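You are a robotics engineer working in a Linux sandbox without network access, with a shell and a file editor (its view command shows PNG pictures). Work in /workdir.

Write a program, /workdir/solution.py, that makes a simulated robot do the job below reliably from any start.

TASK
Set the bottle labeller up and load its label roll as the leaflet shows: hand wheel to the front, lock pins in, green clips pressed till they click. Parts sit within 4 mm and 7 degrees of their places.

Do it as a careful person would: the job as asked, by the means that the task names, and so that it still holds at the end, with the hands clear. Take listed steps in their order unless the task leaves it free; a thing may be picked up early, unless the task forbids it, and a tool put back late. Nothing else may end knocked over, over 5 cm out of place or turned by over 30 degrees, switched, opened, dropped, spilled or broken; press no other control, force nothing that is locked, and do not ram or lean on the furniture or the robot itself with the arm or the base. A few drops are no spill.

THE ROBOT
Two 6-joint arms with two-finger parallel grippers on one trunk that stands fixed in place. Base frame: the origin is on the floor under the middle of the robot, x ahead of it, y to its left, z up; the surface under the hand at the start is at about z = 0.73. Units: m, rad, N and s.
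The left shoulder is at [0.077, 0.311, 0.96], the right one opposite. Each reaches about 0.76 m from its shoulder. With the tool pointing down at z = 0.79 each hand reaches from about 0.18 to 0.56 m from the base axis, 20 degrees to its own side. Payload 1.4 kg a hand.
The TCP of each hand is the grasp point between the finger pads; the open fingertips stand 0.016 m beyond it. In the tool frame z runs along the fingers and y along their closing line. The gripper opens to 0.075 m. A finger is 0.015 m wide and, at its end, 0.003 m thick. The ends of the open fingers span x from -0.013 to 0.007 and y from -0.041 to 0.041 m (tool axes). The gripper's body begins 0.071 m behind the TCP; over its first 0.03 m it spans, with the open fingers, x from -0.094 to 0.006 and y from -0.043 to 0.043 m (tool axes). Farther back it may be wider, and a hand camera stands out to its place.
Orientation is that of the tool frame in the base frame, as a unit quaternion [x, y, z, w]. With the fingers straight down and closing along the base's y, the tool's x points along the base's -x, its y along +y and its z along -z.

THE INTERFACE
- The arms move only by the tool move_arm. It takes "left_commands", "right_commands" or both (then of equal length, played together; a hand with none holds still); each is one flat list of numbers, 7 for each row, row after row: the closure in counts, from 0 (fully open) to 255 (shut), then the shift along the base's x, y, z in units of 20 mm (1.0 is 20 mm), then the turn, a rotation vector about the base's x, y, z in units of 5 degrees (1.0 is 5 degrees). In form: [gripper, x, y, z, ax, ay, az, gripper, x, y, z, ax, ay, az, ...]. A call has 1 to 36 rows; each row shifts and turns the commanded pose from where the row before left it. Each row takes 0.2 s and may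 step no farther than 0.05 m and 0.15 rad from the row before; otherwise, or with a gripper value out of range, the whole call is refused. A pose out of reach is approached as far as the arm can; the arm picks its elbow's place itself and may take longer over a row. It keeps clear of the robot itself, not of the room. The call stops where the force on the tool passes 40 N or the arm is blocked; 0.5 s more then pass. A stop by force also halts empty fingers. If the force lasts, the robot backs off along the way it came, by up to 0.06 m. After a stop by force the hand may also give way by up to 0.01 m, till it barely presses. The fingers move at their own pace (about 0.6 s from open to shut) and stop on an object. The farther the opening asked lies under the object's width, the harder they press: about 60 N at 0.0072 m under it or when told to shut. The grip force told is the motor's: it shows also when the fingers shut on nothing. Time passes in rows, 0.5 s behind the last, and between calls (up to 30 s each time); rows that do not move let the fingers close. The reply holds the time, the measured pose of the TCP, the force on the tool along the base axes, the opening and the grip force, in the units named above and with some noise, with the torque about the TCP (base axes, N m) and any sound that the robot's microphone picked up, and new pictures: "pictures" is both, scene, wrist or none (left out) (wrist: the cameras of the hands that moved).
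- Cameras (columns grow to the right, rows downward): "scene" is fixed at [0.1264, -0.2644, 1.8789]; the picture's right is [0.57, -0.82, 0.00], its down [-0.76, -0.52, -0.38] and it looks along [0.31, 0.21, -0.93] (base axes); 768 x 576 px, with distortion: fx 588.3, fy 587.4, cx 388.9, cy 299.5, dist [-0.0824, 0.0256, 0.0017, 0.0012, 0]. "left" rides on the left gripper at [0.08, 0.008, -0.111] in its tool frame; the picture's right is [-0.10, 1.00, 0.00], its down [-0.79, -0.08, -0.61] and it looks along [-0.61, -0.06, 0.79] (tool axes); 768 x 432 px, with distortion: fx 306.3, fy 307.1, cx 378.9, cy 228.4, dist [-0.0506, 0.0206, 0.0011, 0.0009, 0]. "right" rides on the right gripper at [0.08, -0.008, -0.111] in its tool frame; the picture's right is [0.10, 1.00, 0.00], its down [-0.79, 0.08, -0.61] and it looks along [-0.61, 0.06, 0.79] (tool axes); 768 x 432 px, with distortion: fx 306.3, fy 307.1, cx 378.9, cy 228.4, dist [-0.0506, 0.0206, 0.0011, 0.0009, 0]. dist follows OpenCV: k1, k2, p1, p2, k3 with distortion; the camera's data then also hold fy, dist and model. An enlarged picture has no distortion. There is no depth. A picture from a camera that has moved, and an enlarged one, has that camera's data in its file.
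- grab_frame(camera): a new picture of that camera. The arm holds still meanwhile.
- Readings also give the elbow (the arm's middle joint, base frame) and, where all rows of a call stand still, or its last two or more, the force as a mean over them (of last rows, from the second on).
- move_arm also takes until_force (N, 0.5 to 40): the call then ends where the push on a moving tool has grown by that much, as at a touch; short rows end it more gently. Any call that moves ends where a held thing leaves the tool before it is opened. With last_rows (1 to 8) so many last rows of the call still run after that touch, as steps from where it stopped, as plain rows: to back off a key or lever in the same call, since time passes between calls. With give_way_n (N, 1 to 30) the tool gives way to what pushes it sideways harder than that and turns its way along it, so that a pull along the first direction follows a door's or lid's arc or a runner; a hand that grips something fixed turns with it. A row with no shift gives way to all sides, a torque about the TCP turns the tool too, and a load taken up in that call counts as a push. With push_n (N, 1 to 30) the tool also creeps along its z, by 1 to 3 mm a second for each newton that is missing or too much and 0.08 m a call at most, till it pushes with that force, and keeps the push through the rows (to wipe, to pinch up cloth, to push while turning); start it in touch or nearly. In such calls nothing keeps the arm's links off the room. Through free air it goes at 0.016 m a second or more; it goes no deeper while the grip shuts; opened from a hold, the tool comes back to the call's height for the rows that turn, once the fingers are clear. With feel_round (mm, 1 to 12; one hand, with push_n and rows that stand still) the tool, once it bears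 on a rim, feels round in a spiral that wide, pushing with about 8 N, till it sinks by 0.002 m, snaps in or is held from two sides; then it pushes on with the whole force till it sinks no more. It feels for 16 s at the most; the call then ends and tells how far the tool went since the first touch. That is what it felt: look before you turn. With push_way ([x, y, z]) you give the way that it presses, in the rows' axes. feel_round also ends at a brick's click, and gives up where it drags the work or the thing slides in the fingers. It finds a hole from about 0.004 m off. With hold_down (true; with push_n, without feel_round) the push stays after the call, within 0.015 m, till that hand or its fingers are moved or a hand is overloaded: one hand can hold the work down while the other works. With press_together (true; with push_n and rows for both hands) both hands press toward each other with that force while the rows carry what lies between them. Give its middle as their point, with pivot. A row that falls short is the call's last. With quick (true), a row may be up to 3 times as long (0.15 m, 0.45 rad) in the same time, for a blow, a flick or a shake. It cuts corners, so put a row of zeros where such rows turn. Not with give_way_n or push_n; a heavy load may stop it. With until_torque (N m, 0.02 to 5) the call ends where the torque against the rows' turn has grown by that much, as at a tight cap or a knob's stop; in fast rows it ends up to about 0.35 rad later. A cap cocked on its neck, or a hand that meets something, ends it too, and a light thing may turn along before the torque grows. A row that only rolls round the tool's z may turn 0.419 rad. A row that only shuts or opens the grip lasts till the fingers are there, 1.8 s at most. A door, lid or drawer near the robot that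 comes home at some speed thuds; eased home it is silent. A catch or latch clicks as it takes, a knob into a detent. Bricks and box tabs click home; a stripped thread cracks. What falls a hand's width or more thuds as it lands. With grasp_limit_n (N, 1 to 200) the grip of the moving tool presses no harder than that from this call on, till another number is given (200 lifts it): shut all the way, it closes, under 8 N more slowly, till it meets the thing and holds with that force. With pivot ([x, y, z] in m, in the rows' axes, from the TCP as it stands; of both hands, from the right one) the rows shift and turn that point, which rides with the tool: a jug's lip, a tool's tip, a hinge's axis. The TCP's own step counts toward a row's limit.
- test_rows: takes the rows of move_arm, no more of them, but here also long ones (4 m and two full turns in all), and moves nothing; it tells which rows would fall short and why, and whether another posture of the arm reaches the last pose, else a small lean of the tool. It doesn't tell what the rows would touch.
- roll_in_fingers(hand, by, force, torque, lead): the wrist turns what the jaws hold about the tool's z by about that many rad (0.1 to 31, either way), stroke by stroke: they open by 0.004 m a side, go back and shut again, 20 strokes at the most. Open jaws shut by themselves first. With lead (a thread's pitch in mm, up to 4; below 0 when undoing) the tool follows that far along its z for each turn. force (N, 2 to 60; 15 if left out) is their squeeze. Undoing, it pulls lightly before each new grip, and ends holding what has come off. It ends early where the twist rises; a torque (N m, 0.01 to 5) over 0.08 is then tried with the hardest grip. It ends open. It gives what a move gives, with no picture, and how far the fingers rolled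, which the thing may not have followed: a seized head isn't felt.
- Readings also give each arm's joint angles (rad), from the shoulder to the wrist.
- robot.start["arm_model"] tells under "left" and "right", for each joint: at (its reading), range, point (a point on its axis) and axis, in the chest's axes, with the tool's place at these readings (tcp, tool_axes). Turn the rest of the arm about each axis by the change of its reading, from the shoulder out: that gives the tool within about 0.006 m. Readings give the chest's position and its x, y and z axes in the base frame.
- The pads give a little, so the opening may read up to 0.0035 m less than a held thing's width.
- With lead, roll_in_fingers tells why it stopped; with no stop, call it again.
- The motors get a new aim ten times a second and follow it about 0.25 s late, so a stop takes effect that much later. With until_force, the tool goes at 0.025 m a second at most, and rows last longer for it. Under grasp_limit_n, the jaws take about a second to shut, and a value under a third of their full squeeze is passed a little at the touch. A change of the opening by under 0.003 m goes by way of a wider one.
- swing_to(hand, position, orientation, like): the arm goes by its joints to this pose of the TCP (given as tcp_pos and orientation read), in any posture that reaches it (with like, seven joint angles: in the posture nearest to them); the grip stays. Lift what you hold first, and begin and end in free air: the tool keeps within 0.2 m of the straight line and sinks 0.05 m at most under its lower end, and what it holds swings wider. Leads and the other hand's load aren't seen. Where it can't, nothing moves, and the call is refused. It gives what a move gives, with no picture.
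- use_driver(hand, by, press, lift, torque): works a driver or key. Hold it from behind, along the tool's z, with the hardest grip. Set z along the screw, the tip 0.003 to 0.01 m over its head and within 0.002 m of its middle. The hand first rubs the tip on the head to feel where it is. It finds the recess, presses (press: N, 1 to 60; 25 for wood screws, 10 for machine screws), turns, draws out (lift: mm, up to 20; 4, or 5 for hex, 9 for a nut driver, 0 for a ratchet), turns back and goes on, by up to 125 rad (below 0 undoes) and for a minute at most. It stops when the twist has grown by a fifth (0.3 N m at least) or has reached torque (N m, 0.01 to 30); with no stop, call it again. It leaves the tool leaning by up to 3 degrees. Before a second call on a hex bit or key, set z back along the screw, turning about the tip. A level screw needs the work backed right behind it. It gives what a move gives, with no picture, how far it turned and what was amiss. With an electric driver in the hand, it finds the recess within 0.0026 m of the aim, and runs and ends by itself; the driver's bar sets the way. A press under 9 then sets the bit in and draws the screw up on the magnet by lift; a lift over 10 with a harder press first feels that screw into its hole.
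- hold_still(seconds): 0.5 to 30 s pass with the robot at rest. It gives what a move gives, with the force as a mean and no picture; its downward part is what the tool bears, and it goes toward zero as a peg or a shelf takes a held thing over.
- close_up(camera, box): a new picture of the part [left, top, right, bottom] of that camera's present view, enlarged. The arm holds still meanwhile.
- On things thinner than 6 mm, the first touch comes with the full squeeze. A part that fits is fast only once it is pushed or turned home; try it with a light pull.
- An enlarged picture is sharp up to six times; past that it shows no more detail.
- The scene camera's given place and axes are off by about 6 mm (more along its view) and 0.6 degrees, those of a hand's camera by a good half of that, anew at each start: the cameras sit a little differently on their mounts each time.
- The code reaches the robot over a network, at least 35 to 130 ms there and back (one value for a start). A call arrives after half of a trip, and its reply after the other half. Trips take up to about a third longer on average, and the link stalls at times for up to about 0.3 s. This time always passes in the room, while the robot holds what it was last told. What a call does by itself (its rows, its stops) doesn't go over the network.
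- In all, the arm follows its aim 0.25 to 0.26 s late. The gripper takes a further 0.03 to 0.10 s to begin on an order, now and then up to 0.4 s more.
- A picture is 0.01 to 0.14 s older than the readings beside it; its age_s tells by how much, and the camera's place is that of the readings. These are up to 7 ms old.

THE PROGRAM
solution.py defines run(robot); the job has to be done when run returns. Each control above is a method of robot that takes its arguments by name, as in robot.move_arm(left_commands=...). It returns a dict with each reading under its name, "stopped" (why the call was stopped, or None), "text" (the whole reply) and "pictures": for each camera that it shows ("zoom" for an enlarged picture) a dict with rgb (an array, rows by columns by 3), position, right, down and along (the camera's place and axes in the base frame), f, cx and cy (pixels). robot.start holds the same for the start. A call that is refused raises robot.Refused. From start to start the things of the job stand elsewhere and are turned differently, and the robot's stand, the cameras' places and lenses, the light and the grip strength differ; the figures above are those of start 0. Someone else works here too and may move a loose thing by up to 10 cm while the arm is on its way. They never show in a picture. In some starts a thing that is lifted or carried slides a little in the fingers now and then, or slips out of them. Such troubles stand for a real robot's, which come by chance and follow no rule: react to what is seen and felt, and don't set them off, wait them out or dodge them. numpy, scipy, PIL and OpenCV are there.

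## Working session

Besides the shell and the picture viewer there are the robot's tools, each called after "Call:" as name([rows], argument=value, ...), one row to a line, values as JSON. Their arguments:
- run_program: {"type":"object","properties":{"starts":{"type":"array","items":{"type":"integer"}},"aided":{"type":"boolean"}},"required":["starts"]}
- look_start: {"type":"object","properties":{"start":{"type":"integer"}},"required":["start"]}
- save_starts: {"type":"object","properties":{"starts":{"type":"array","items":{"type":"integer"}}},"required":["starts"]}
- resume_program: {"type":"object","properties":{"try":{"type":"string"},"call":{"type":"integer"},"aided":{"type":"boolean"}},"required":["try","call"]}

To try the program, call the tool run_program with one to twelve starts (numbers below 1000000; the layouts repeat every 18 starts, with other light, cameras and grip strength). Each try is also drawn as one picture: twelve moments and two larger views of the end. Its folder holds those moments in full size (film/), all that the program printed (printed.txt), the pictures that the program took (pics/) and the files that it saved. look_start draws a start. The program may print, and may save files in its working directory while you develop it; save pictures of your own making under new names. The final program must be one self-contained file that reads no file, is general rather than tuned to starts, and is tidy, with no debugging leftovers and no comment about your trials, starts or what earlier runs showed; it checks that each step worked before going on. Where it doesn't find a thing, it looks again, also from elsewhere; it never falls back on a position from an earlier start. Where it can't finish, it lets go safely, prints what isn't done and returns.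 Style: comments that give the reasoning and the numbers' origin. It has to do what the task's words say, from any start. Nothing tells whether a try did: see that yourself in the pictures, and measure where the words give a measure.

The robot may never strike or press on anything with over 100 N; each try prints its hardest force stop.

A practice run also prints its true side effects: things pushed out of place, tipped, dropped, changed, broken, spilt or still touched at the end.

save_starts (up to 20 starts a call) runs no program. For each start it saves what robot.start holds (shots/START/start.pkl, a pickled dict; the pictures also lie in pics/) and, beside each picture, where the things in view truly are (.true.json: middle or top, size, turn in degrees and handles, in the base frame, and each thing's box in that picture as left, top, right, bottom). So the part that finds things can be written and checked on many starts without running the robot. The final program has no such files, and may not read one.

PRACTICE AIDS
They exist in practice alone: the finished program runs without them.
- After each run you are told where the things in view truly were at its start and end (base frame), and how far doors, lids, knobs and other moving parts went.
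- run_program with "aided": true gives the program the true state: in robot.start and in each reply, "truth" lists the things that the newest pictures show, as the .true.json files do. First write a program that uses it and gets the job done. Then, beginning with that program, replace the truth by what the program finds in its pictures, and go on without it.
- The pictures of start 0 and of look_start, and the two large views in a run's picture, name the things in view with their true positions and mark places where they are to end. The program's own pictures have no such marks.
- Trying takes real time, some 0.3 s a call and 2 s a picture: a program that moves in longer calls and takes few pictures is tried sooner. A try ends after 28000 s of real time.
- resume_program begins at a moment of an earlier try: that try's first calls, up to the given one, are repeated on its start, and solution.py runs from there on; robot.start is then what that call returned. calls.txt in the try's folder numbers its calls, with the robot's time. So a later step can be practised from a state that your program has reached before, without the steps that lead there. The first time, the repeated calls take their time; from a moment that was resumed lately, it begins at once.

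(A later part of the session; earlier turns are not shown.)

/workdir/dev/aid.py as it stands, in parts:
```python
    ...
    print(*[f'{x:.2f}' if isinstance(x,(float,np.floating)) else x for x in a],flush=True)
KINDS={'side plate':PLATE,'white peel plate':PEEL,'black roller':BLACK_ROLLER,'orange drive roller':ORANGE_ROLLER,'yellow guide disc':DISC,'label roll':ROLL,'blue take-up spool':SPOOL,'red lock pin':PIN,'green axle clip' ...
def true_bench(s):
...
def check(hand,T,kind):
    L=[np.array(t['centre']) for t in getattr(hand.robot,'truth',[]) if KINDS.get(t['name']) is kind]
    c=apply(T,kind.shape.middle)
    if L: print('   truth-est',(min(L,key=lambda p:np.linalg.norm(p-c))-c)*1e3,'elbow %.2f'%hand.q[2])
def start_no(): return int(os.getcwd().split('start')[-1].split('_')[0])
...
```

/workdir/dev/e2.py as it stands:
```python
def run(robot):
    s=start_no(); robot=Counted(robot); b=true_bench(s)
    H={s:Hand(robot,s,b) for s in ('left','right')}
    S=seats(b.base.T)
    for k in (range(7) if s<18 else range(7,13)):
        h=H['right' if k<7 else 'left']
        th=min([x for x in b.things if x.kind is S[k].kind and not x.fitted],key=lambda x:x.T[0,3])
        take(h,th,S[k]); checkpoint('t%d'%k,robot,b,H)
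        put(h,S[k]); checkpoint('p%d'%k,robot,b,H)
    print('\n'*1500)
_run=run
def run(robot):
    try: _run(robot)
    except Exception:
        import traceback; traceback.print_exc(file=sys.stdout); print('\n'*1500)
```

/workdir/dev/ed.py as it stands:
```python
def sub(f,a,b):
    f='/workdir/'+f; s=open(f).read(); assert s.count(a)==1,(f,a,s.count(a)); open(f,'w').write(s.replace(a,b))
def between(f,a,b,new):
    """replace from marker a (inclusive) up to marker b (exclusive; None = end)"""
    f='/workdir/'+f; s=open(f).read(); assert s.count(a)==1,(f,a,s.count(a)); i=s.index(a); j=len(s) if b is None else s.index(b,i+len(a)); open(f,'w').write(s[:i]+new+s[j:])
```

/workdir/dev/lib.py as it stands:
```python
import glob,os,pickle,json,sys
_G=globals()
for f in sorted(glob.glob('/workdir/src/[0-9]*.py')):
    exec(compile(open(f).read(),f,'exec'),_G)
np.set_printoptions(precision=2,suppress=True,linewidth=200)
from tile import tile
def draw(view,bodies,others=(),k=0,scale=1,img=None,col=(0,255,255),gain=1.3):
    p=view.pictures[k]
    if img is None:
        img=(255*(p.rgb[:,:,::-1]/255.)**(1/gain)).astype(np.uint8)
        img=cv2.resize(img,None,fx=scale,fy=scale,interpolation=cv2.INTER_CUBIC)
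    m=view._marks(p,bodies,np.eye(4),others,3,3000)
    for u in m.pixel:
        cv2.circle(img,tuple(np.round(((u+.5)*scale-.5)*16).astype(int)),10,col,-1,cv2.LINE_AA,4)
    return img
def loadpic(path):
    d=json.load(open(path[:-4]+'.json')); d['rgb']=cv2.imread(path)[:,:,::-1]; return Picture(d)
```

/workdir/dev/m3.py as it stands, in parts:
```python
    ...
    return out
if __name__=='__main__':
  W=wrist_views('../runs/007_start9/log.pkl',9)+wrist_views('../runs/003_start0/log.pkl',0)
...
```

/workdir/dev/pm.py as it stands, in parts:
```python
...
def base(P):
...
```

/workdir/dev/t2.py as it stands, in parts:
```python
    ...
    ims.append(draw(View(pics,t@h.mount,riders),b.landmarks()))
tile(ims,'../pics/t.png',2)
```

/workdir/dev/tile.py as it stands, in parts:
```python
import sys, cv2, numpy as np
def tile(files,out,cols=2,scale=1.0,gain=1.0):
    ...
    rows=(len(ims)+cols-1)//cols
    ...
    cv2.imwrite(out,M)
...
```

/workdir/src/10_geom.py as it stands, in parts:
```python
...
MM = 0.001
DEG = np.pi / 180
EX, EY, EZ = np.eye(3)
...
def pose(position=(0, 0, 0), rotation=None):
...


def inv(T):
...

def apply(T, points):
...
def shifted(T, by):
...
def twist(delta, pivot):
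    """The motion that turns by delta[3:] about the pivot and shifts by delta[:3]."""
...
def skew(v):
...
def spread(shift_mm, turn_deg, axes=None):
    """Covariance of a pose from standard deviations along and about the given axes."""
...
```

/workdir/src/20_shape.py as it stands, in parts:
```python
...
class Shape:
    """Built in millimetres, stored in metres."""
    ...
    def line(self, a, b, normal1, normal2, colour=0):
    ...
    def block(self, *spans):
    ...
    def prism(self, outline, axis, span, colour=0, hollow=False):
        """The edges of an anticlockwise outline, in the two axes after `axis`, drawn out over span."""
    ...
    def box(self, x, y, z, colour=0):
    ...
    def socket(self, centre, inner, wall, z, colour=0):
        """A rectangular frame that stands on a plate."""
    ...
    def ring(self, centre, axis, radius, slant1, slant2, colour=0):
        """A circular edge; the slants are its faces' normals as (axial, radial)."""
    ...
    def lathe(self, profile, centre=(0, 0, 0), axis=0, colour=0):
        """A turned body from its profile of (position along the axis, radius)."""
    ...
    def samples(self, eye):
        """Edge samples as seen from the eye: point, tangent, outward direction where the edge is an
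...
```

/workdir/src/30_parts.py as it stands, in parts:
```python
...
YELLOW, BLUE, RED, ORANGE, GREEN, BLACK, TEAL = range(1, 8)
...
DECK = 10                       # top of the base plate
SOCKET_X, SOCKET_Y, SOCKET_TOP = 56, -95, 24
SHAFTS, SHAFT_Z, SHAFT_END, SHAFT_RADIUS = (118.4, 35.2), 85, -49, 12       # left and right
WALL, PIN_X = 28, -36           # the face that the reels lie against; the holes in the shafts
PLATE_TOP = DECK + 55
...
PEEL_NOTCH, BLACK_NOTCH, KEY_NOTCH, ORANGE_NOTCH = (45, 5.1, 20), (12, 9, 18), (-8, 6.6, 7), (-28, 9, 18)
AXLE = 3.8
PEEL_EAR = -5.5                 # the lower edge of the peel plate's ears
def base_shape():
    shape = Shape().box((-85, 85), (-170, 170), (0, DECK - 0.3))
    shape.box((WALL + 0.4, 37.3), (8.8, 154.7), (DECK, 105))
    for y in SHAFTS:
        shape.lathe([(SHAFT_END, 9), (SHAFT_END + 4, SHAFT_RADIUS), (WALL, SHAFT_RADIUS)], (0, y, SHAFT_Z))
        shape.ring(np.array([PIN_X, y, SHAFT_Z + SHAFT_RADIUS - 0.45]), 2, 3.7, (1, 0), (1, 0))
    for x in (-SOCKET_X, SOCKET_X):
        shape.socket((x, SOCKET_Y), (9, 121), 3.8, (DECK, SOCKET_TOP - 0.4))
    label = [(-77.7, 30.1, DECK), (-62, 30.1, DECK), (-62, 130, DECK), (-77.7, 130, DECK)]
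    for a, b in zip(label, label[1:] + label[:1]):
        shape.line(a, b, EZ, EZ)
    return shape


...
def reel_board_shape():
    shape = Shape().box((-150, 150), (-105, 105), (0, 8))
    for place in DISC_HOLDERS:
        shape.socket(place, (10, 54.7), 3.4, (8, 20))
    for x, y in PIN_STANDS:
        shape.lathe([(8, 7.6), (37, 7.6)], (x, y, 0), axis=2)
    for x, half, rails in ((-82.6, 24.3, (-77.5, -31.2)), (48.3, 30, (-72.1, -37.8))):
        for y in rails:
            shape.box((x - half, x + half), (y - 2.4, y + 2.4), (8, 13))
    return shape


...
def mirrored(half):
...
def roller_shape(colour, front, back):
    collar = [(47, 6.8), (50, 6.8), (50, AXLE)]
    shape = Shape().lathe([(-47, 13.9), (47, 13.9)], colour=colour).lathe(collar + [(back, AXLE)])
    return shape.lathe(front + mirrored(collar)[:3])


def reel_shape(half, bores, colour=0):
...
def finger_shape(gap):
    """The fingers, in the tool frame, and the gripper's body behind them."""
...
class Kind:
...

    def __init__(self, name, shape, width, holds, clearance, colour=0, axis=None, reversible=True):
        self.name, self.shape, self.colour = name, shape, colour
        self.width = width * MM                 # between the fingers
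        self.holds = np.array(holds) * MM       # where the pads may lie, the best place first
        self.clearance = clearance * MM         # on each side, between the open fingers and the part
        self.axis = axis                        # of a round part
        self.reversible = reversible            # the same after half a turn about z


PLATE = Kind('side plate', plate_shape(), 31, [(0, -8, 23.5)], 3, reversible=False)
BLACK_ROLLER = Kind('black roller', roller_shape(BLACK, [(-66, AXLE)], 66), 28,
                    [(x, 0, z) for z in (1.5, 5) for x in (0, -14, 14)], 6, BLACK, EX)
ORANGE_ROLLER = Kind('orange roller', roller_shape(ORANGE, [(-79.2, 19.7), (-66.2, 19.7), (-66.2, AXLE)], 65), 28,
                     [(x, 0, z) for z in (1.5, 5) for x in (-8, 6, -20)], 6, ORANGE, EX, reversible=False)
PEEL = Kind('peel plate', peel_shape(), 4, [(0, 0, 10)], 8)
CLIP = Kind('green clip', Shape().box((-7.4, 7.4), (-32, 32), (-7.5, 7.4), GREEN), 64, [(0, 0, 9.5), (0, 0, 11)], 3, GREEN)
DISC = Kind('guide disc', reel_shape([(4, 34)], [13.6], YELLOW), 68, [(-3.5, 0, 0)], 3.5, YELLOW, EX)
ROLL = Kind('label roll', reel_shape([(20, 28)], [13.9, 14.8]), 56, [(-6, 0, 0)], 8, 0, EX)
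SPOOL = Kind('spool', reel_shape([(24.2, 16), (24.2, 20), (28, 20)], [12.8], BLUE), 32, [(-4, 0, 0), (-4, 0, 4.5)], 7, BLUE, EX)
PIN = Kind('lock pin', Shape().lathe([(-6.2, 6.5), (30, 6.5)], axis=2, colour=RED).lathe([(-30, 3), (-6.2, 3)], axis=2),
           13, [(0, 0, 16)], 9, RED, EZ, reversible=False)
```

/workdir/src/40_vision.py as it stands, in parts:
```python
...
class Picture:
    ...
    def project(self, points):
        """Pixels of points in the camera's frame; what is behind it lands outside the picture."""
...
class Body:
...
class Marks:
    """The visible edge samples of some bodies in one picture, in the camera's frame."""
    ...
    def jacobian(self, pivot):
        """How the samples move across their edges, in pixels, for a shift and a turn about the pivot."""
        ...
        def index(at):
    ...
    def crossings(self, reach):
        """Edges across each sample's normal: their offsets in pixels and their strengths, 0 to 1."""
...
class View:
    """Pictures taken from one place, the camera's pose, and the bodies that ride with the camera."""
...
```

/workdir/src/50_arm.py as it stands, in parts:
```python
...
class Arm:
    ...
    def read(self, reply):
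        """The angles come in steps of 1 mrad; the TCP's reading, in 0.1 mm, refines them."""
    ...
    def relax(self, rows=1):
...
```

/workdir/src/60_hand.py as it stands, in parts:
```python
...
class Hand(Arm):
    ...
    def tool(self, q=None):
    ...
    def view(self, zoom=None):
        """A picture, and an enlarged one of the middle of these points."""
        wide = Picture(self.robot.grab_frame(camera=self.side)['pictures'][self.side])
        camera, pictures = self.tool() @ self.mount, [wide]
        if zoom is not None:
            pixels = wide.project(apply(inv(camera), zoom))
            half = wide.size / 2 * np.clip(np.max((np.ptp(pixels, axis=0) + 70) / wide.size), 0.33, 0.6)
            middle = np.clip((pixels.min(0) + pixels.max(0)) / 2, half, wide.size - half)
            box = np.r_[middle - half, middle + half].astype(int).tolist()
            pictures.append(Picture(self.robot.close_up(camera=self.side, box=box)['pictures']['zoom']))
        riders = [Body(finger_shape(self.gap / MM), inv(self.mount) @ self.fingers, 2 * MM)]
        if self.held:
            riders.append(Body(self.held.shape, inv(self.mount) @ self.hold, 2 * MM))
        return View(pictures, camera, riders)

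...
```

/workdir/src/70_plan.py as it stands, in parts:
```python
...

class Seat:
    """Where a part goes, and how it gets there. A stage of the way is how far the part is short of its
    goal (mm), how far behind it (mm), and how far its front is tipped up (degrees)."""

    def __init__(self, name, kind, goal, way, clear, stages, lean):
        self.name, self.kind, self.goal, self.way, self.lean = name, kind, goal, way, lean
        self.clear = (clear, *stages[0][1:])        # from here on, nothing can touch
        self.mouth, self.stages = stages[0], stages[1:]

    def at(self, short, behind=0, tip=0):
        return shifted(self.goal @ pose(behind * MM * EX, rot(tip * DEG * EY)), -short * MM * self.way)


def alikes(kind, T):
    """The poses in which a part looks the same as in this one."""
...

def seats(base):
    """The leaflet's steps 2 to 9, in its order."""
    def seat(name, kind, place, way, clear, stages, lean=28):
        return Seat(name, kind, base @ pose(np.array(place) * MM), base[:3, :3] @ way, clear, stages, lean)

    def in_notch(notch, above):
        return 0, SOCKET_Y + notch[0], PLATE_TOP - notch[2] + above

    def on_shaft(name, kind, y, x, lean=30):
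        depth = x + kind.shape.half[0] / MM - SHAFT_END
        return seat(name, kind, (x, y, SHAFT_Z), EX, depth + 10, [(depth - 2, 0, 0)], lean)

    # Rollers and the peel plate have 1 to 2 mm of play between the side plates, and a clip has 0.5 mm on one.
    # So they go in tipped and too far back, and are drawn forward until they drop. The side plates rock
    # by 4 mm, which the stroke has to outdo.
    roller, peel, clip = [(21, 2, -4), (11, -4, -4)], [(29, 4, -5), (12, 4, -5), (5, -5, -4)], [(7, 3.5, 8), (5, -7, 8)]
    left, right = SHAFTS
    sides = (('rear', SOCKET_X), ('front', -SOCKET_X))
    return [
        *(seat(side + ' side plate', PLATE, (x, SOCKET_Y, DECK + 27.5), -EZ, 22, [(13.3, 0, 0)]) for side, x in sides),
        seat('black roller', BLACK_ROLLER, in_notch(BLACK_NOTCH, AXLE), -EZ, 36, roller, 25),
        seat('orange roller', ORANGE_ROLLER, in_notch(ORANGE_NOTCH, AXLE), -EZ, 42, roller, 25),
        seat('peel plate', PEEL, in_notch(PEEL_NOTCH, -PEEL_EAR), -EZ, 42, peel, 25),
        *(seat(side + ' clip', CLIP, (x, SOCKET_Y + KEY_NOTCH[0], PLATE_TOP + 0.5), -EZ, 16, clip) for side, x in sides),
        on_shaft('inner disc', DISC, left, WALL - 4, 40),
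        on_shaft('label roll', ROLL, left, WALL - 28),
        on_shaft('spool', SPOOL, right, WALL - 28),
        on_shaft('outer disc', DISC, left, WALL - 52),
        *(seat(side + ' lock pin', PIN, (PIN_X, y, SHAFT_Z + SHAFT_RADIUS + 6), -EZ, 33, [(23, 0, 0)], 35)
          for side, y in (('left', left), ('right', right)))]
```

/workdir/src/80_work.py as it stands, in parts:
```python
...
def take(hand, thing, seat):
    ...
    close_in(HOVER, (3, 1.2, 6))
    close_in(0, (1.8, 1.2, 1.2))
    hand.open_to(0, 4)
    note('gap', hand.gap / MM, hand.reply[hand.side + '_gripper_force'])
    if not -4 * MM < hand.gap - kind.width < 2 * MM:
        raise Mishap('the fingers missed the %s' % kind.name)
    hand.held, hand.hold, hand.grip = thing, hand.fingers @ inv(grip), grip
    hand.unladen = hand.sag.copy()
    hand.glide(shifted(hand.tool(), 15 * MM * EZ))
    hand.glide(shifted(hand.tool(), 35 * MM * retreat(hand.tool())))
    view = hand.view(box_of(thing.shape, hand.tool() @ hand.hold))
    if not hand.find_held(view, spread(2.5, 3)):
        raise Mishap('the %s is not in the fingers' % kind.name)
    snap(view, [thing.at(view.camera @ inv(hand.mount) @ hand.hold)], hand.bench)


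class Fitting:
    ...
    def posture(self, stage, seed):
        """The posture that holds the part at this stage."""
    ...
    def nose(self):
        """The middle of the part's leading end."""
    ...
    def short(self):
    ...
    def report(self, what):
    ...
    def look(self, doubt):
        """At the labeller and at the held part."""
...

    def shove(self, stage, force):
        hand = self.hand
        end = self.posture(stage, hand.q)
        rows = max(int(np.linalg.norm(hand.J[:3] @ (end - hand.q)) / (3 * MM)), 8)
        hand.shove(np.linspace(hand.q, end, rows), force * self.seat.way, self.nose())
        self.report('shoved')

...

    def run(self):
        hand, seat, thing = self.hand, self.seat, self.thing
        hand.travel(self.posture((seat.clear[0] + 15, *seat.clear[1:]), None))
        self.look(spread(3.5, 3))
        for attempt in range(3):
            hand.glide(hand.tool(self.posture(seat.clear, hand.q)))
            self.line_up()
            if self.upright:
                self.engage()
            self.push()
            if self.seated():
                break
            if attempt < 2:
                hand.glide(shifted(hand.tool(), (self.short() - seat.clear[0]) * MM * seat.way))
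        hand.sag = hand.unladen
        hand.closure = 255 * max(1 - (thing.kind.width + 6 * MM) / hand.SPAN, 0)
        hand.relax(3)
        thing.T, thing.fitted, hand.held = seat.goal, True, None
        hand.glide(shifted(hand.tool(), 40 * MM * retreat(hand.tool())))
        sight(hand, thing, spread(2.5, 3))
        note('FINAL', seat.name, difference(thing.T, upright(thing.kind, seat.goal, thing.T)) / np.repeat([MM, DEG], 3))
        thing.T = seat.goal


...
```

View /workdir/pics/t.png

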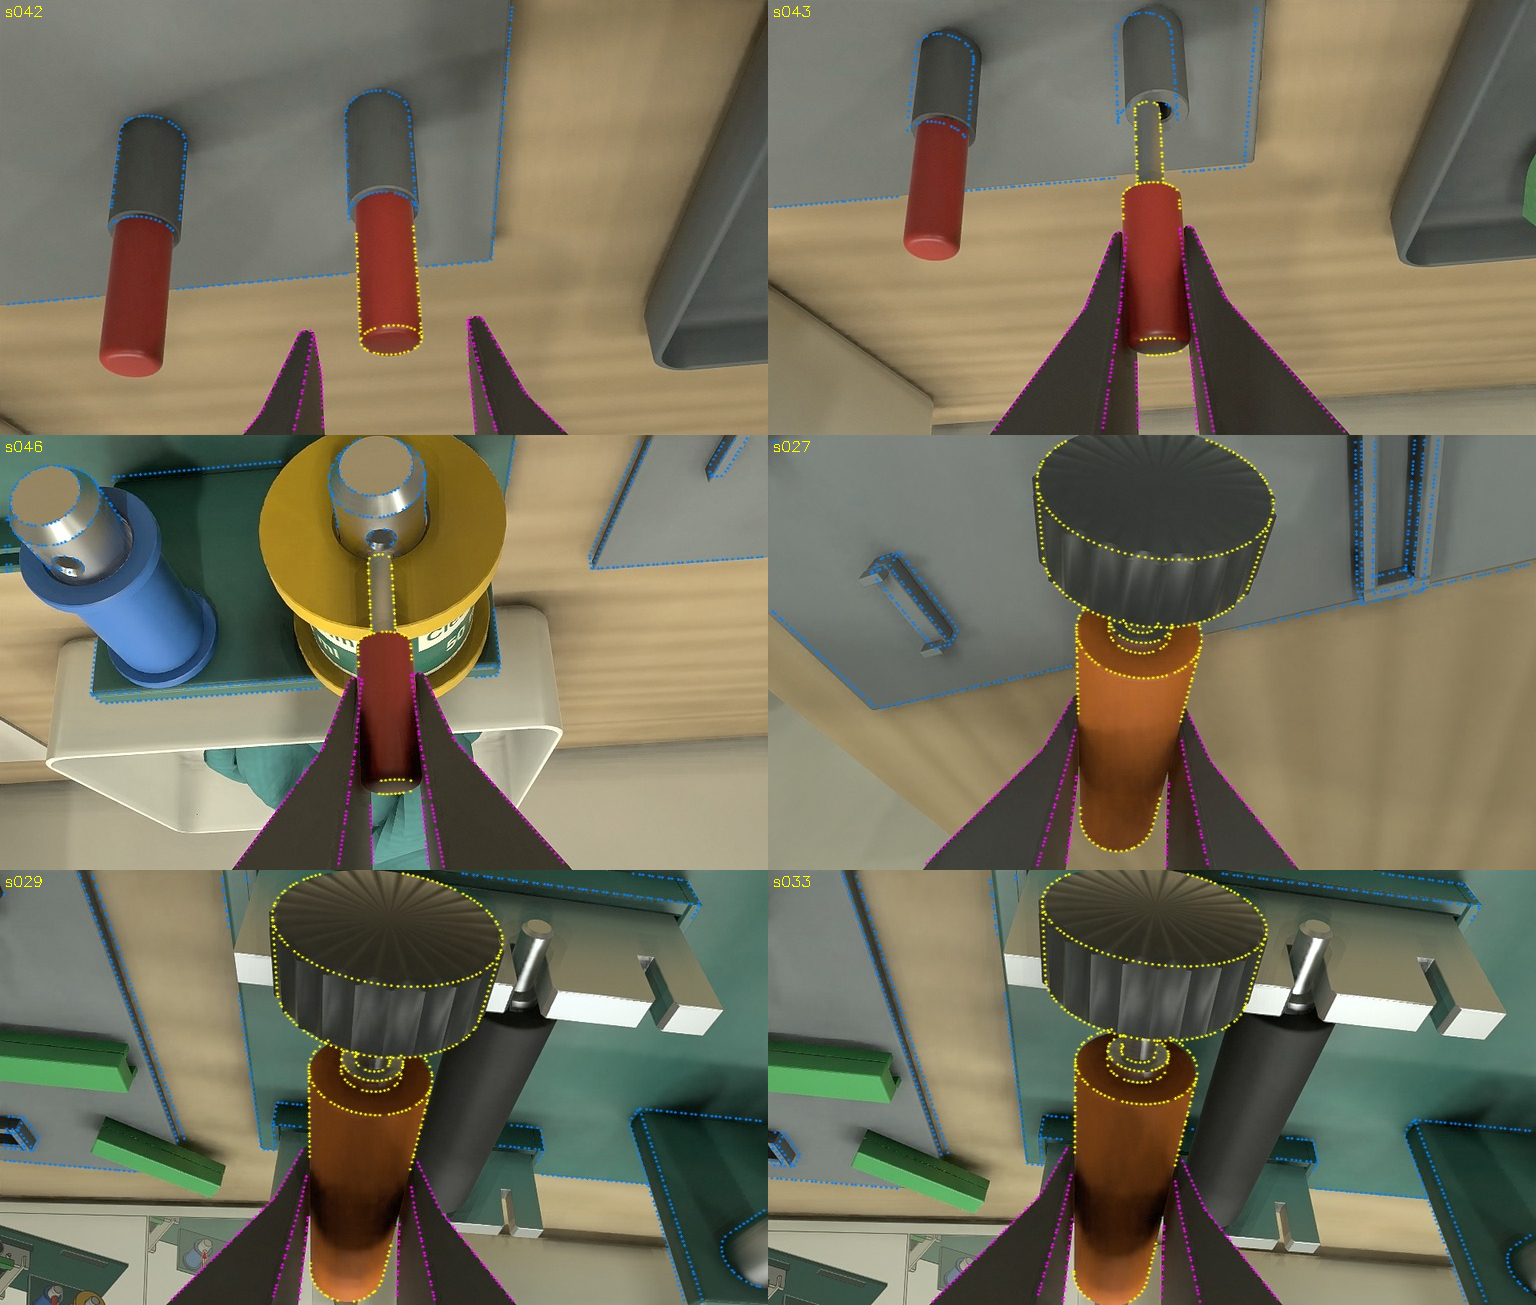

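```bash
cd /workdir/dev; cat > cal.py <<'E'
from lib import *
import re
from scipy.spatial import cKDTree
def mkpic(d):
    p=Picture.__new__(Picture); p.rgb=d['rgb']; p.size=np.array(p.rgb.shape[1::-1]); p.focal=d['focal']; p.centre=d['centre']; p.dist=d['dist']; p.masks={}; return p
KN={k.name:k for k in (PLATE,PEEL,BLACK_ROLLER,ORANGE_ROLLER,DISC,ROLL,SPOOL,PIN,CLIP)}
def load(run):
    txt=open(f'../runs/{run}/printed.txt').read(); out=[]
    te={int(a):np.array(b.split(),float)*MM for a,b in re.findall(r'snap (\d+)\n   truth-est \[([^\]]*)\]',txt)}
    for f in sorted(glob.glob(f'../runs/{run}/s*.pkl')):
        n=int(f[-7:-4]); pics,cam,bod,rid,things,base,half,kn=pickle.load(open(f,'rb'))[:8]
        v=dict(run=run,n=n,pics=[mkpic(p) for p in pics],cam=cam,T=bod[0][0],kind=KN[kn[0]],fing=Body(finger_shape(2*(half/MM-24.4)),rid[0],2*MM),held=len(rid)>1,things=things,base=base,true=None)
        if n in te: v['true']=apply(v['T'],v['kind'].shape.middle)+te[n]
        out.append(v)
    return out
def rows(pic,cam,shape,T,perturbed,others,width,pivot):
    """residuals across edges; jacobian for the body's motion (world axes, about pivot) and for the params"""
    body=Body(shape,T); m=Marks(pic,cam,[body],others,3,900)
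    if len(m.point)<5: return None
    eye=apply(inv(T),cam[:3,3]); C=inv(cam)@T; full=apply(C,shape.samples(eye)[0])
    idx=cKDTree(full).query(m.point)[1]
    Jp=np.zeros((len(idx),len(perturbed)))
    for k,s in enumerate(perturbed):
        P=s.samples(eye)[0]
        if len(P)==len(full): Jp[:,k]=((pic.project(apply(C,P[idx]))-m.pixel)*m.normal).sum(1)/1e-3
    J=m.jacobian(apply(inv(cam),pivot))@np.kron(np.eye(2),cam[:3,:3].T)
    off,st=m.crossings(7); slack=np.hypot(.9,.25*MM*pic.focal[0]/m.point[:,2])
    merit=st*np.exp(-.5*(off/(width*slack[:,None]))**2); c=merit.argmax(1); r=np.arange(len(c))
    return J,Jp,off[r,c],merit[r,c]/(2*slack)**2,(merit[r,c]>.15).mean()
def adjust(views,models,P,sig,widths=(3,2.5,2,1.6,1.3,1.1,1.1,1.1)):
    """models: name->func(P). 'base' and kinds."""
    keys=list(sig); P0=dict(P)
    for w in widths:
        sh={n:f(P) for n,f in models.items()}
        own={n:[k for k in keys if k.startswith(PRE[n])] for n in models}
        per={n:[f({**P,k:P[k]+1e-3}) for k in own[n]] for n,f in models.items()}
        H=np.diag([1/sig[k]**2 for k in keys]); g=np.array([(P0[k]-P[k])/sig[k]**2 for k in keys]); back=[]; shares=[]
        for v in views:
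            A=np.zeros((12+len(keys),)*2); b=np.zeros(12+len(keys)); piv=v['T'][:3,3]; nm=v['kind'].name
            part=Body(sh.get(nm,v['kind'].shape),v['T'],1.5*MM); base=Body(sh.get('base',BASE),v['base']); fing=v['fing'].at(v['cam']@v['fing'].T)
            rest=[Body(sh.get(n,KN[n].shape),T,1.5*MM) for n,T,f in v['things'] if f and not (n==nm and np.linalg.norm(T[:3,3]-piv)<.012)]
            for pic in v['pics']:
                for name,body,oth in (('base',base,[part,fing,*rest]),(nm,part,[base,fing,*rest])):
                    R=rows(pic,v['cam'],body.shape,body.T,per.get(name,[]),oth,w,piv)
                    if R is None: continue
                    J,Jp,r,wt,share=R; shares.append(share); F=np.zeros((len(r),len(b))); F[:,:6]=-J
                    if name!='base': F[:,6:12]=J
                    F[:,[12+keys.index(k) for k in own.get(name,[])]]=Jp
                    A+=F.T@(F*wt[:,None]); b+=F.T@(wt*r)
            A[:12,:12]+=np.diag(1/np.tile(np.repeat([10*MM,5*DEG],3),2)**2)
            if v['true'] is not None:
                c=apply(v['T'],v['kind'].shape.middle); F=np.zeros((3,len(b))); F[:,6:9]=np.eye(3); F[:,9:12]=-skew(c-piv)
                A+=F.T@F/(.4*MM)**2; b+=F.T@(v['true']-c)/(.4*MM)**2
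            Ai=np.linalg.inv(A[:12,:12]); H+=A[12:,12:]-A[12:,:12]@Ai@A[:12,12:]; g+=b[12:]-A[12:,:12]@Ai@b[:12]; back.append((Ai,A[:12,12:],b[:12],piv))
        d=np.linalg.solve(H,g)
        for k,x in zip(keys,d): P[k]+=x
        for v,(Ai,B,b,piv) in zip(views,back):
            x=Ai@(b-B@d); v['cam']=twist(x[:6],piv)@v['cam']; v['T']=twist(x[6:],piv)@v['T']
        res=np.array([v['true']-apply(v['T'],v['kind'].shape.middle) for v in views if v['true'] is not None])/MM
        print('w',w,'share %.3f'%np.mean(shares),'step %.2f'%np.abs(d).max(),res.mean(0) if len(res) else '',res.std(0) if len(res) else '',flush=True)
    sd=np.sqrt(np.diag(np.linalg.inv(H)))
    print(' '.join('%s %.2f>%.2f(%.2f)'%(k,P0[k],P[k],s) for k,s in zip(keys,sd)))
    return sh
BASE=base_shape()
PRE={'base':'b_','side plate':'s_','black roller':'r_','orange roller':('r_','o_'),'lock pin':'p_','peel plate':'e_','green clip':'c_','guide disc':'d_','label roll':'l_','spool':'u_'}
def m_base(P):
    p=lambda k:P['b_'+k]
    s=Shape().box((p('x0'),p('x1')),(p('y0'),p('y1')),(0,p('deck')))
    s.box((p('wx0'),p('wx1')),(p('wy0'),p('wy1')),(10,p('wz')))
    for y in (p('sy0'),p('sy1')):
        s.lathe([(p('se'),p('sr0')),(p('se1'),p('sr')),(28,p('sr'))],(0,y,p('sz')))
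        s.ring(np.array([p('px'),y,p('pz')]),2,p('pr'),(1,0),(1,0))
    for x in (p('kx0'),p('kx1')):
        s.socket((x,p('ky')),(p('ki0'),p('ki1')),p('kw'),(10,p('kz')))
    L=[(p('lx0'),p('ly0'),10),(p('lx1'),p('ly0'),10),(p('lx1'),p('ly1'),10),(p('lx0'),p('ly1'),10)]
    for a,b in zip(L,L[1:]+L[:1]): s.line(a,b,EZ,EZ)
    return s
def m_plate(P):
    p=lambda k:P['s_'+k]; h=p('h'); o=[(-p('w'),-h),(p('w'),-h),(p('w'),h)]
    for k in '0123':
        y,w,d=p('y'+k),p('w'+k),p('d'+k); o+=[(y+s*w/2,h-l*d) for s,l in ((1,0),(1,1),(-1,1),(-1,0))]
    o.append((-p('w'),h)); s=Shape().prism(o,0,(-p('t'),p('t')))
    for (l,t),(r,_) in zip(o[2::2],o[3::2]): s.block((-4,4),(r,l),(-h,t))
    return s
def m_roller(P,front,back,col):
    p=lambda k:P['r_'+k]; c=[(p('l'),p('cr')),(p('cl'),p('cr')),(p('cl'),p('a'))]
    return Shape().lathe([(-p('l'),p('r')),(p('l'),p('r'))],colour=col).lathe(c+[(back,p('a'))]).lathe(front+mirrored(c)[:3])
def m_black(P): return m_roller(P,[(-P['r_e'],P['r_a'])],P['r_e'],BLACK)
def m_orange(P): return m_roller(P,[(P['o_0'],P['o_r']),(P['o_1'],P['o_r']),(P['o_1'],P['r_a'])],65,ORANGE)
def m_pin(P):
    p=lambda k:P['p_'+k]
    return Shape().lathe([(p('z1'),p('r')),(p('z2'),p('r')),(p('z3'),p('r3'))],axis=2,colour=RED).lathe([(p('z0'),p('a0')),(p('z0b'),p('a')),(p('z1'),p('a'))],axis=2)
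def m_disc(P): return reel_shape([(P['d_t'],P['d_r'])],[P['d_b']],YELLOW)
def m_roll(P): return reel_shape([(P['l_t'],P['l_r'])],[P['l_b'],P['l_b2']])
def m_spool(P): return reel_shape([(P['u_0'],P['u_r']),(P['u_0'],P['u_R']),(P['u_1'],P['u_R'])],[P['u_b']],BLUE)
def m_peel(P):
    p=lambda k:P['e_'+k]; half=[(p('z1'),p('x1')),(p('ear'),p('x1')),(p('ear'),p('x0')),(p('z0'),p('x0'))]
    return Shape().prism(half+[(z,-x) for z,x in half[::-1]],1,(-p('t'),p('t'))).block((-51.2,51.2),(-2,2),(-18,18)).block((-68,68),(-2,2),(PEEL_EAR,18))
def m_clip(P): return Shape().box((-P['c_x'],P['c_x']),(-P['c_y'],P['c_y']),(P['c_z0'],P['c_z1']),GREEN)
P=dict(b_x0=-85,b_x1=85,b_y0=-170,b_y1=170,b_deck=9.7,b_wx0=28.4,b_wx1=37.3,b_wy0=8.8,b_wy1=154.7,b_wz=105,b_sy0=118.4,b_sy1=35.2,b_se=-49,b_sr0=9,b_se1=-45,b_sr=12,b_sz=85,b_px=-36,b_pz=96.55,b_pr=3.7,
 b_kx0=-56,b_kx1=56,b_ky=-95,b_ki0=9,b_ki1=121,b_kw=3.8,b_kz=23.6,b_lx0=-77.7,b_lx1=-62,b_ly0=30.1,b_ly1=130,
 s_h=27.5,s_w=60,s_t=4,s_y0=45,s_w0=5.1,s_d0=20,s_y1=12,s_w1=9,s_d1=18,s_y2=-8,s_w2=6.6,s_d2=7,s_y3=-28,s_w3=9,s_d3=18,
 r_l=47,r_r=13.9,r_cr=6.8,r_cl=50,r_a=3.8,r_e=66,o_0=-79.2,o_1=-66.2,o_r=19.7,
 p_z0=-30,p_z0b=-28,p_a0=2,p_a=3,p_z1=-6.2,p_r=6.5,p_z2=29,p_z3=30,p_r3=5.5,d_t=4,d_r=34,d_b=13.6,l_t=20,l_r=28,l_b=13.9,l_b2=14.8,u_0=24.2,u_r=16,u_R=20,u_1=28,u_b=12.8,
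 e_z1=18,e_x1=68,e_ear=-5.5,e_x0=51.2,e_z0=-18,e_t=2,c_x=7.4,c_y=32,c_z0=-7.5,c_z1=7.4)
MODELS={'base':m_base,'side plate':m_plate,'black roller':m_black,'orange roller':m_orange,'lock pin':m_pin,'guide disc':m_disc,'label roll':m_roll,'spool':m_spool,'peel plate':m_peel,'green clip':m_clip}
if __name__=='__main__':
    V=[v for r in sys.argv[1:] for v in load(r) if v['true'] is not None and np.linalg.norm(v['true']-apply(v['T'],v['kind'].shape.middle))<(.012 if v['kind'] is PIN else .003)]
    for v in V:
        if v['kind'] is PIN: v['T']=shifted(v['T'],v['true']-v['T'][:3,3])
    M={n:f for n,f in MODELS.items() if n=='base' or any(v['kind'].name==n for v in V)}; print(len(V),list(M))
    pre=tuple(x for n in M for x in np.atleast_1d(PRE[n]))
    sh=adjust(V,M,P,{k:.7 for k in P if k.startswith(pre)})
    for n in M:
        r=np.array([v['true']-apply(v['T'],v['kind'].shape.middle) for v in V if v['kind'].name==n])/MM
        if len(r): print(n,len(r),r.mean(0),r.std(0))
    pickle.dump((P,[{k:x for k,x in v.items() if k in('run','n','cam','T')} for v in V]),open('cal.pkl','wb'))
    I=[]
    for v in [v for v in V if v['kind'] is PIN][:3:2]:
        vw=View(v['pics'],v['cam'],[v['fing']]); pin=Body(sh['lock pin'],v['T'])
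        I.append(draw(vw,[pin],k=1,scale=2,img=draw(vw,[Body(sh['base'],v['base'])],[pin]+[Body(KN[n].shape,T) for n,T,f in v['things'] if f],k=1,scale=2,col=(255,128,0)))[:,400:1136])
    if I: cv2.imwrite('../pics/t.png',np.hstack(I))
E
time python3 cal.py 017_start1 017_start18
```

```text
52 ['base', 'side plate', 'black roller', 'orange roller', 'lock pin', 'guide disc', 'label roll', 'spool']
w 3 share 0.954 step 1.16 [-0.08 -0.02 -0.09] [0.26 0.29 0.25]
w 2.5 share 0.955 step 0.64 [-0.08 -0.02 -0.09] [0.23 0.28 0.25]
w 2 share 0.943 step 0.46 [-0.07 -0.02 -0.08] [0.24 0.27 0.24]
w 1.6 share 0.927 step 0.14 [-0.07 -0.02 -0.07] [0.26 0.27 0.24]
w 1.3 share 0.912 step 0.14 [-0.06 -0.01 -0.06] [0.27 0.26 0.24]
w 1.1 share 0.900 step 0.08 [-0.06 -0.01 -0.06] [0.27 0.25 0.24]
w 1.1 share 0.899 step 0.03 [-0.05 -0.01 -0.06] [0.27 0.25 0.24]
w 1.1 share 0.899 step 0.02 [-0.05 -0.01 -0.06] [0.27 0.25 0.24]
b_x0 -85.00>-84.66(0.09) b_x1 85.00>84.76(0.14) b_y0 -170.00>-169.85(0.13) b_y1 170.00>169.87(0.09) b_deck 9.70>9.23(0.04) b_wx0 28.40>28.09(0.08) b_wx1 37.30>37.23(0.08) b_wy0 8.80>9.46(0.07) b_wy1 154.70>154.45(0.09) b_wz 105.00>104.44(0.05) b_sy0 118.40>118.30(0.07) b_sy1 35.20>35.25(0.06) b_se -49.00>-49.52(0.08) b_sr0 9.00>9.01(0.02) b_se1 -45.00>-45.32(0.08) b_sr 12.00>12.01(0.01) b_sz 85.00>85.45(0.04) b_px -36.00>-36.14(0.13) b_pz 96.55>97.03(0.07) b_pr 3.70>4.10(0.05) b_kx0 -56.00>-56.44(0.08) b_kx1 56.00>55.76(0.10) b_ky -95.00>-95.17(0.09) b_ki0 9.00>8.58(0.04) b_ki1 121.00>121.17(0.10) b_kw 3.80>3.79(0.03) b_kz 23.60>23.73(0.03) b_lx0 -77.70>-77.75(0.09) b_lx1 -62.00>-61.90(0.08) b_ly0 30.10>30.12(0.10) b_ly1 130.00>130.30(0.12) s_h 27.50>27.59(0.07) s_w 60.00>60.15(0.08) s_t 4.00>4.09(0.05) s_y0 45.00>45.14(0.08) s_w0 5.10>5.20(0.08) s_d0 20.00>20.22(0.11)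 s_y1 12.00>12.09(0.11) s_w1 9.00>8.89(0.17) s_d1 18.00>18.25(0.09) s_y2 -8.00>-8.06(0.09) s_w2 6.60>6.37(0.10) s_d2 7.00>6.98(0.09) s_y3 -28.00>-28.17(0.11) s_w3 9.00>8.83(0.16) s_d3 18.00>18.14(0.10) r_l 47.00>47.05(0.14) r_r 13.90>13.88(0.03) r_cr 6.80>7.05(0.04) r_cl 50.00>50.24(0.15) r_a 3.80>3.96(0.04) r_e 66.00>65.41(0.18) o_0 -79.20>-79.46(0.14) o_1 -66.20>-67.36(0.16) o_r 19.70>20.35(0.06) p_z0 -30.00>-30.21(0.44) p_z0b -28.00>-27.64(0.23) p_a0 2.00>1.43(0.44) p_a 3.00>3.03(0.03) p_z1 -6.20>-4.27(0.16) p_r 6.50>6.25(0.05) p_z2 29.00>29.36(0.15) p_z3 30.00>29.34(0.15) p_r3 5.50>5.96(0.20) d_t 4.00>3.57(0.11) d_r 34.00>34.00(0.70) d_b 13.60>12.59(0.02) l_t 20.00>19.62(0.24) l_r 28.00>28.18(0.08) l_b 13.90>15.12(0.06) l_b2 14.80>15.12(0.06) u_0 24.20>23.78(0.21) u_r 16.00>16.26(0.08) u_R 20.00>20.11(0.07) u_1 28.00>27.27(0.21) u_b 12.80>12.58(0.05)
side plate 7 [0.01 0.01 0.03] [0.31 0.17 0.26]
black roller 4 [-0.16  0.06  0.13] [0.06 0.28 0.18]
orange roller 6 [0.31 0.17 0.15] [0.23 0.17 0.16]
lock pin 11 [-0.03 -0.09 -0.05] [0.11 0.24 0.14]
guide disc 15 [-0.2   0.04 -0.19] [0.3  0.27 0.25]
label roll 4 [-0.08 -0.21 -0.18] [0.1  0.17 0.09]
spool 5 [-0.07 -0.15 -0.08] [0.16 0.16 0.25]
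real	1m17.859s
user	2m18.832s
sys	0m5.396s
```

View /workdir/pics/t.png

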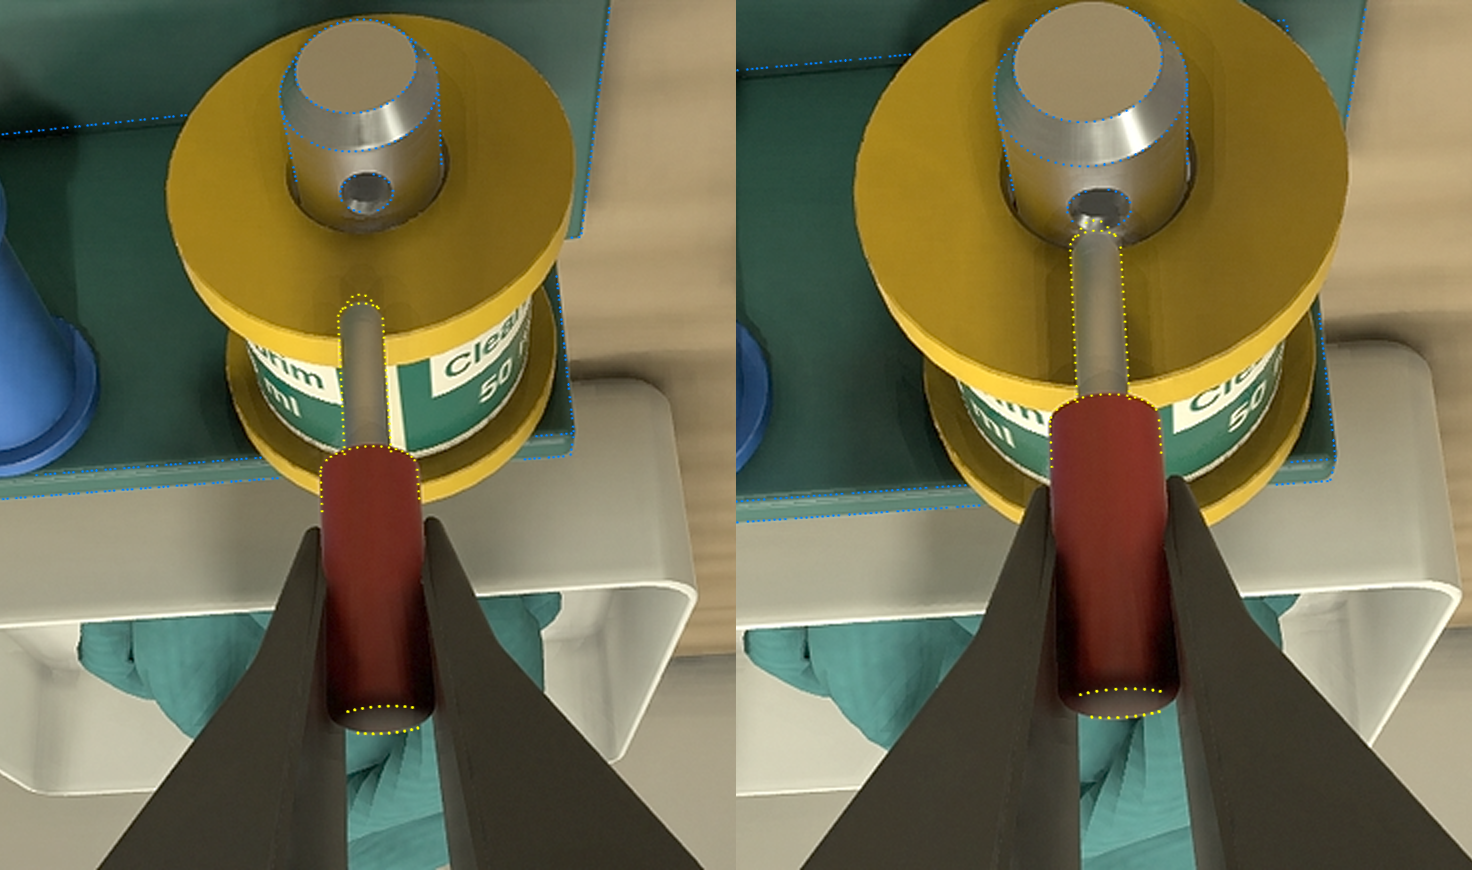

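```bash
cd /workdir; PYTHONPATH=dev python3 - <<'E'
from ed import *
f='src/30_parts.py'
sub(f,"(118.4, 35.2), 85, -49, 12","(118.3, 35.2), 85.2, -49.4, 12")
sub(f,"AXLE = 3.8","AXLE = 4")
sub(f,"""    shape = Shape().box((-85, 85), (-170, 170), (0, DECK - 0.3))
    shape.box((WALL + 0.4, 37.3), (8.8, 154.7), (DECK, 105))""","""    shape = Shape().box((-84.7, 84.7), (-169.8, 169.8), (0, DECK - 0.7))       # bevels hide the true edges
    shape.box((WALL + 0.2, 37.3), (9.4, 154.5), (DECK, 104.4))""")
sub(f,"SHAFT_RADIUS - 0.45]), 2, 3.7,","SHAFT_RADIUS - 0.4]), 2, 4.1,")
sub(f,"(9, 121), 3.8, (DECK, SOCKET_TOP - 0.4)","(8.7, 121.2), 3.8, (DECK, SOCKET_TOP - 0.3)")
sub(f,"[(47, 6.8), (50, 6.8), (50, AXLE)]","[(47, 7), (50.2, 7), (50.2, AXLE)]")
sub(f,"[(-66, AXLE)], 66)","[(-65.5, AXLE)], 65.5)")
sub(f,"[(-79.2, 19.7), (-66.2, 19.7), (-66.2, AXLE)], 65)","[(-79.5, 20.3), (-67.3, 20.3), (-67.3, AXLE)], 65.5)")
sub(f,"reel_shape([(4, 34)], [13.6], YELLOW)","reel_shape([(3.7, 34)], [12.6], YELLOW)")
sub(f,"reel_shape([(20, 28)], [13.9, 14.8])","reel_shape([(19.8, 28.1)], [12.6, 15.1])")
sub(f,"[(24.2, 16), (24.2, 20), (28, 20)], [12.8]","[(24, 16.2), (24, 20), (27.6, 20)], [12.6]")
sub(f,"Shape().lathe([(-6.2, 6.5), (30, 6.5)], axis=2, colour=RED).lathe([(-30, 3), (-6.2, 3)], axis=2)","Shape().lathe([(-4.3, 6.3), (29.4, 6.3)], axis=2, colour=RED).lathe([(-28, 3), (-4.3, 3)], axis=2)")
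sub(f,"shape.lathe([(8, 7.6), (37, 7.6)]","shape.lathe([(8, 7.6), (35.5, 7.6)]")
sub(f,"clearance, colour=0, axis=None, reversible=True):","clearance, colour=0, axis=None, reversible=True, lift=15):")
sub(f,"        self.axis = axis   ","        self.lift = lift * MM                   # straight up, to be out of its holder\n        self.axis = axis   ")
sub(f,"9, RED, EZ, reversible=False)","9, RED, EZ, reversible=False, lift=32)")
sub(f,"[(-3.5, 0, 0)], 3.5, YELLOW, EX)","[(-3.5, 0, 0)], 3.5, YELLOW, EX, lift=18)")
sub('src/80_work.py',"hand.tool(), 15 * MM * EZ)","hand.tool(), kind.lift * EZ)")
sub('src/60_hand.py',"inv(self.mount) @ self.fingers, 2 * MM)]","inv(self.mount) @ self.fingers, 1 * MM)]")
f='src/70_plan.py'
between(f,"class Seat:","    def at(self",'''class Seat:
    """Where a part goes, and how it gets there. A stage of the way is how far the part is short of its
    goal (mm), how far behind it (mm), and how far its front is tipped up (degrees)."""

    def __init__(self, name, kind, goal, way, clear, mouth, lean=28, stroke=None, sweep=0, slack=2):
        self.name, self.kind, self.goal, self.way = name, kind, goal, way
        self.clear = (clear, *mouth[1:])        # from here on, nothing can touch
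        self.mouth = mouth                      # here the fit gets tight
        self.lean = lean                        # degrees that the hand had best lean forward
        self.stroke = stroke                    # at this depth it is drawn to so far behind its goal
        self.sweep = sweep                      # mm that it is slid back and forth if it doesn't go in
        self.slack = slack                      # mm that it may be short of its goal when let go

''')
between(f,"def seats(base):",None,'''def seats(base):
    """The leaflet's steps 2 to 9, in its order."""
    def seat(name, kind, place, way, *stages, **options):
        return Seat(name, kind, base @ pose(np.array(place) * MM), base[:3, :3] @ way, *stages, **options)

    def in_notch(notch, above):
        return 0, SOCKET_Y + notch[0], PLATE_TOP - notch[2] + above

    def on_shaft(name, kind, y, x, **options):
        depth = x + kind.shape.half[0] / MM - SHAFT_END
        return seat(name, kind, (x, y, SHAFT_Z), EX, depth + 10, (depth - 2, 0, 0), **options)

    # The peel plate has 1 mm of play between the side plates, and a clip has 0.5 mm on one. So they go in
    # tipped and too far back, and are drawn forward until they drop. The side plates rock by 4 mm,
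    # which a stroke has to outdo. The fingers meet the wall before the inner disc does: the roll pushes it on.
    left, right = SHAFTS
    sides = (('rear', SOCKET_X), ('front', -SOCKET_X))
    return [
        *(seat(side + ' side plate', PLATE, (x, SOCKET_Y, DECK + 27.5), -EZ, 22, (13.3, 0, 0), sweep=6)
          for side, x in sides),
        seat('black roller', BLACK_ROLLER, in_notch(BLACK_NOTCH, AXLE), -EZ, 36, (18.5, 0.3, -1.5), sweep=10),
        seat('orange roller', ORANGE_ROLLER, in_notch(ORANGE_NOTCH, AXLE), -EZ, 42, (18.5, 0.3, -1.5), sweep=10),
        seat('peel plate', PEEL, in_notch(PEEL_NOTCH, -PEEL_EAR), -EZ, 42, (27, 4, -5), 25, stroke=(6, -7), sweep=9),
        *(seat(side + ' clip', CLIP, (x, SOCKET_Y + KEY_NOTCH[0], PLATE_TOP + 0.5), -EZ, 16, (7, 3.5, 8), stroke=(6, -8))
          for side, x in sides),
        on_shaft('inner disc', DISC, left, WALL - 4, lean=40, slack=12),
        on_shaft('label roll', ROLL, left, WALL - 28),
        on_shaft('spool', SPOOL, right, WALL - 28),
        on_shaft('outer disc', DISC, left, WALL - 52),
        *(seat(side + ' lock pin', PIN, (PIN_X, y, SHAFT_Z + SHAFT_RADIUS + 4.3), -EZ, 35, (24.5, 0, 0), 35, sweep=7)
          for side, y in (('left', left), ('right', right)))]
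''')
f='src/80_work.py'
between(f,"    def shove(self, stage, force):","    def run(self):",'''    def shove(self, stage, force, rows=4):
        hand = self.hand
        end = self.posture(stage, hand.q)
        rows = max(int(np.linalg.norm(hand.J[:3] @ (end - hand.q)) / (3 * MM)), rows)
        hand.shove(np.linspace(hand.q, end, rows), force * self.seat.way, self.nose())
        self.report('shoved %.0f %.0f %.0f' % stage)

    def advance(self, stage):
        """Go on in short shoves, so that the force stays low if the part is blocked. Did it get there?"""
        stuck, step = 0, 8
        while self.short() > stage[0] + 1 and stuck < 2:
            before = self.short()
            self.shove((max(before - step, stage[0]), *stage[1:]), 1.5 + 1.5 * stuck)
            stuck = stuck + 1 if before - self.short() < 2 else 0
            step = 8 if stuck or self.upright else 25
        return self.short() < stage[0] + self.seat.slack

    def slide(self, behind, tip):
        """Sideways under a light push, so that the part drops in where it can."""
        self.shove((max(self.short() - 2, 0), behind, tip), 0.5, rows=12)

    def push(self):
        seat = self.seat
        _, behind, tip = seat.mouth
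        if seat.stroke:
            self.advance((seat.stroke[0], behind, tip))
            self.slide(seat.stroke[1], tip)
        for side in (-1, 1, 0):
            if self.advance((0, 0, 0)) or not seat.sweep * side:
                break
            self.slide(seat.sweep * side, 0)
        self.hand.relax()

    def seated(self):
        self.look(spread(1.5, 3))
        self.report('seen')
        offset = self.offset()[:3] / MM
        return np.linalg.norm(np.cross(offset, self.axes.T @ self.seat.way)) < 4 and self.short() < self.seat.slack + 1.5

''')
sub('dev/aid.py',"    c=apply(T,kind.shape.middle)\n","    c=apply(T,kind.shape.middle*(kind is not PIN))\n")
E
./build.sh dev/aid.py dev/e2.py
```

```text
(no output)
```

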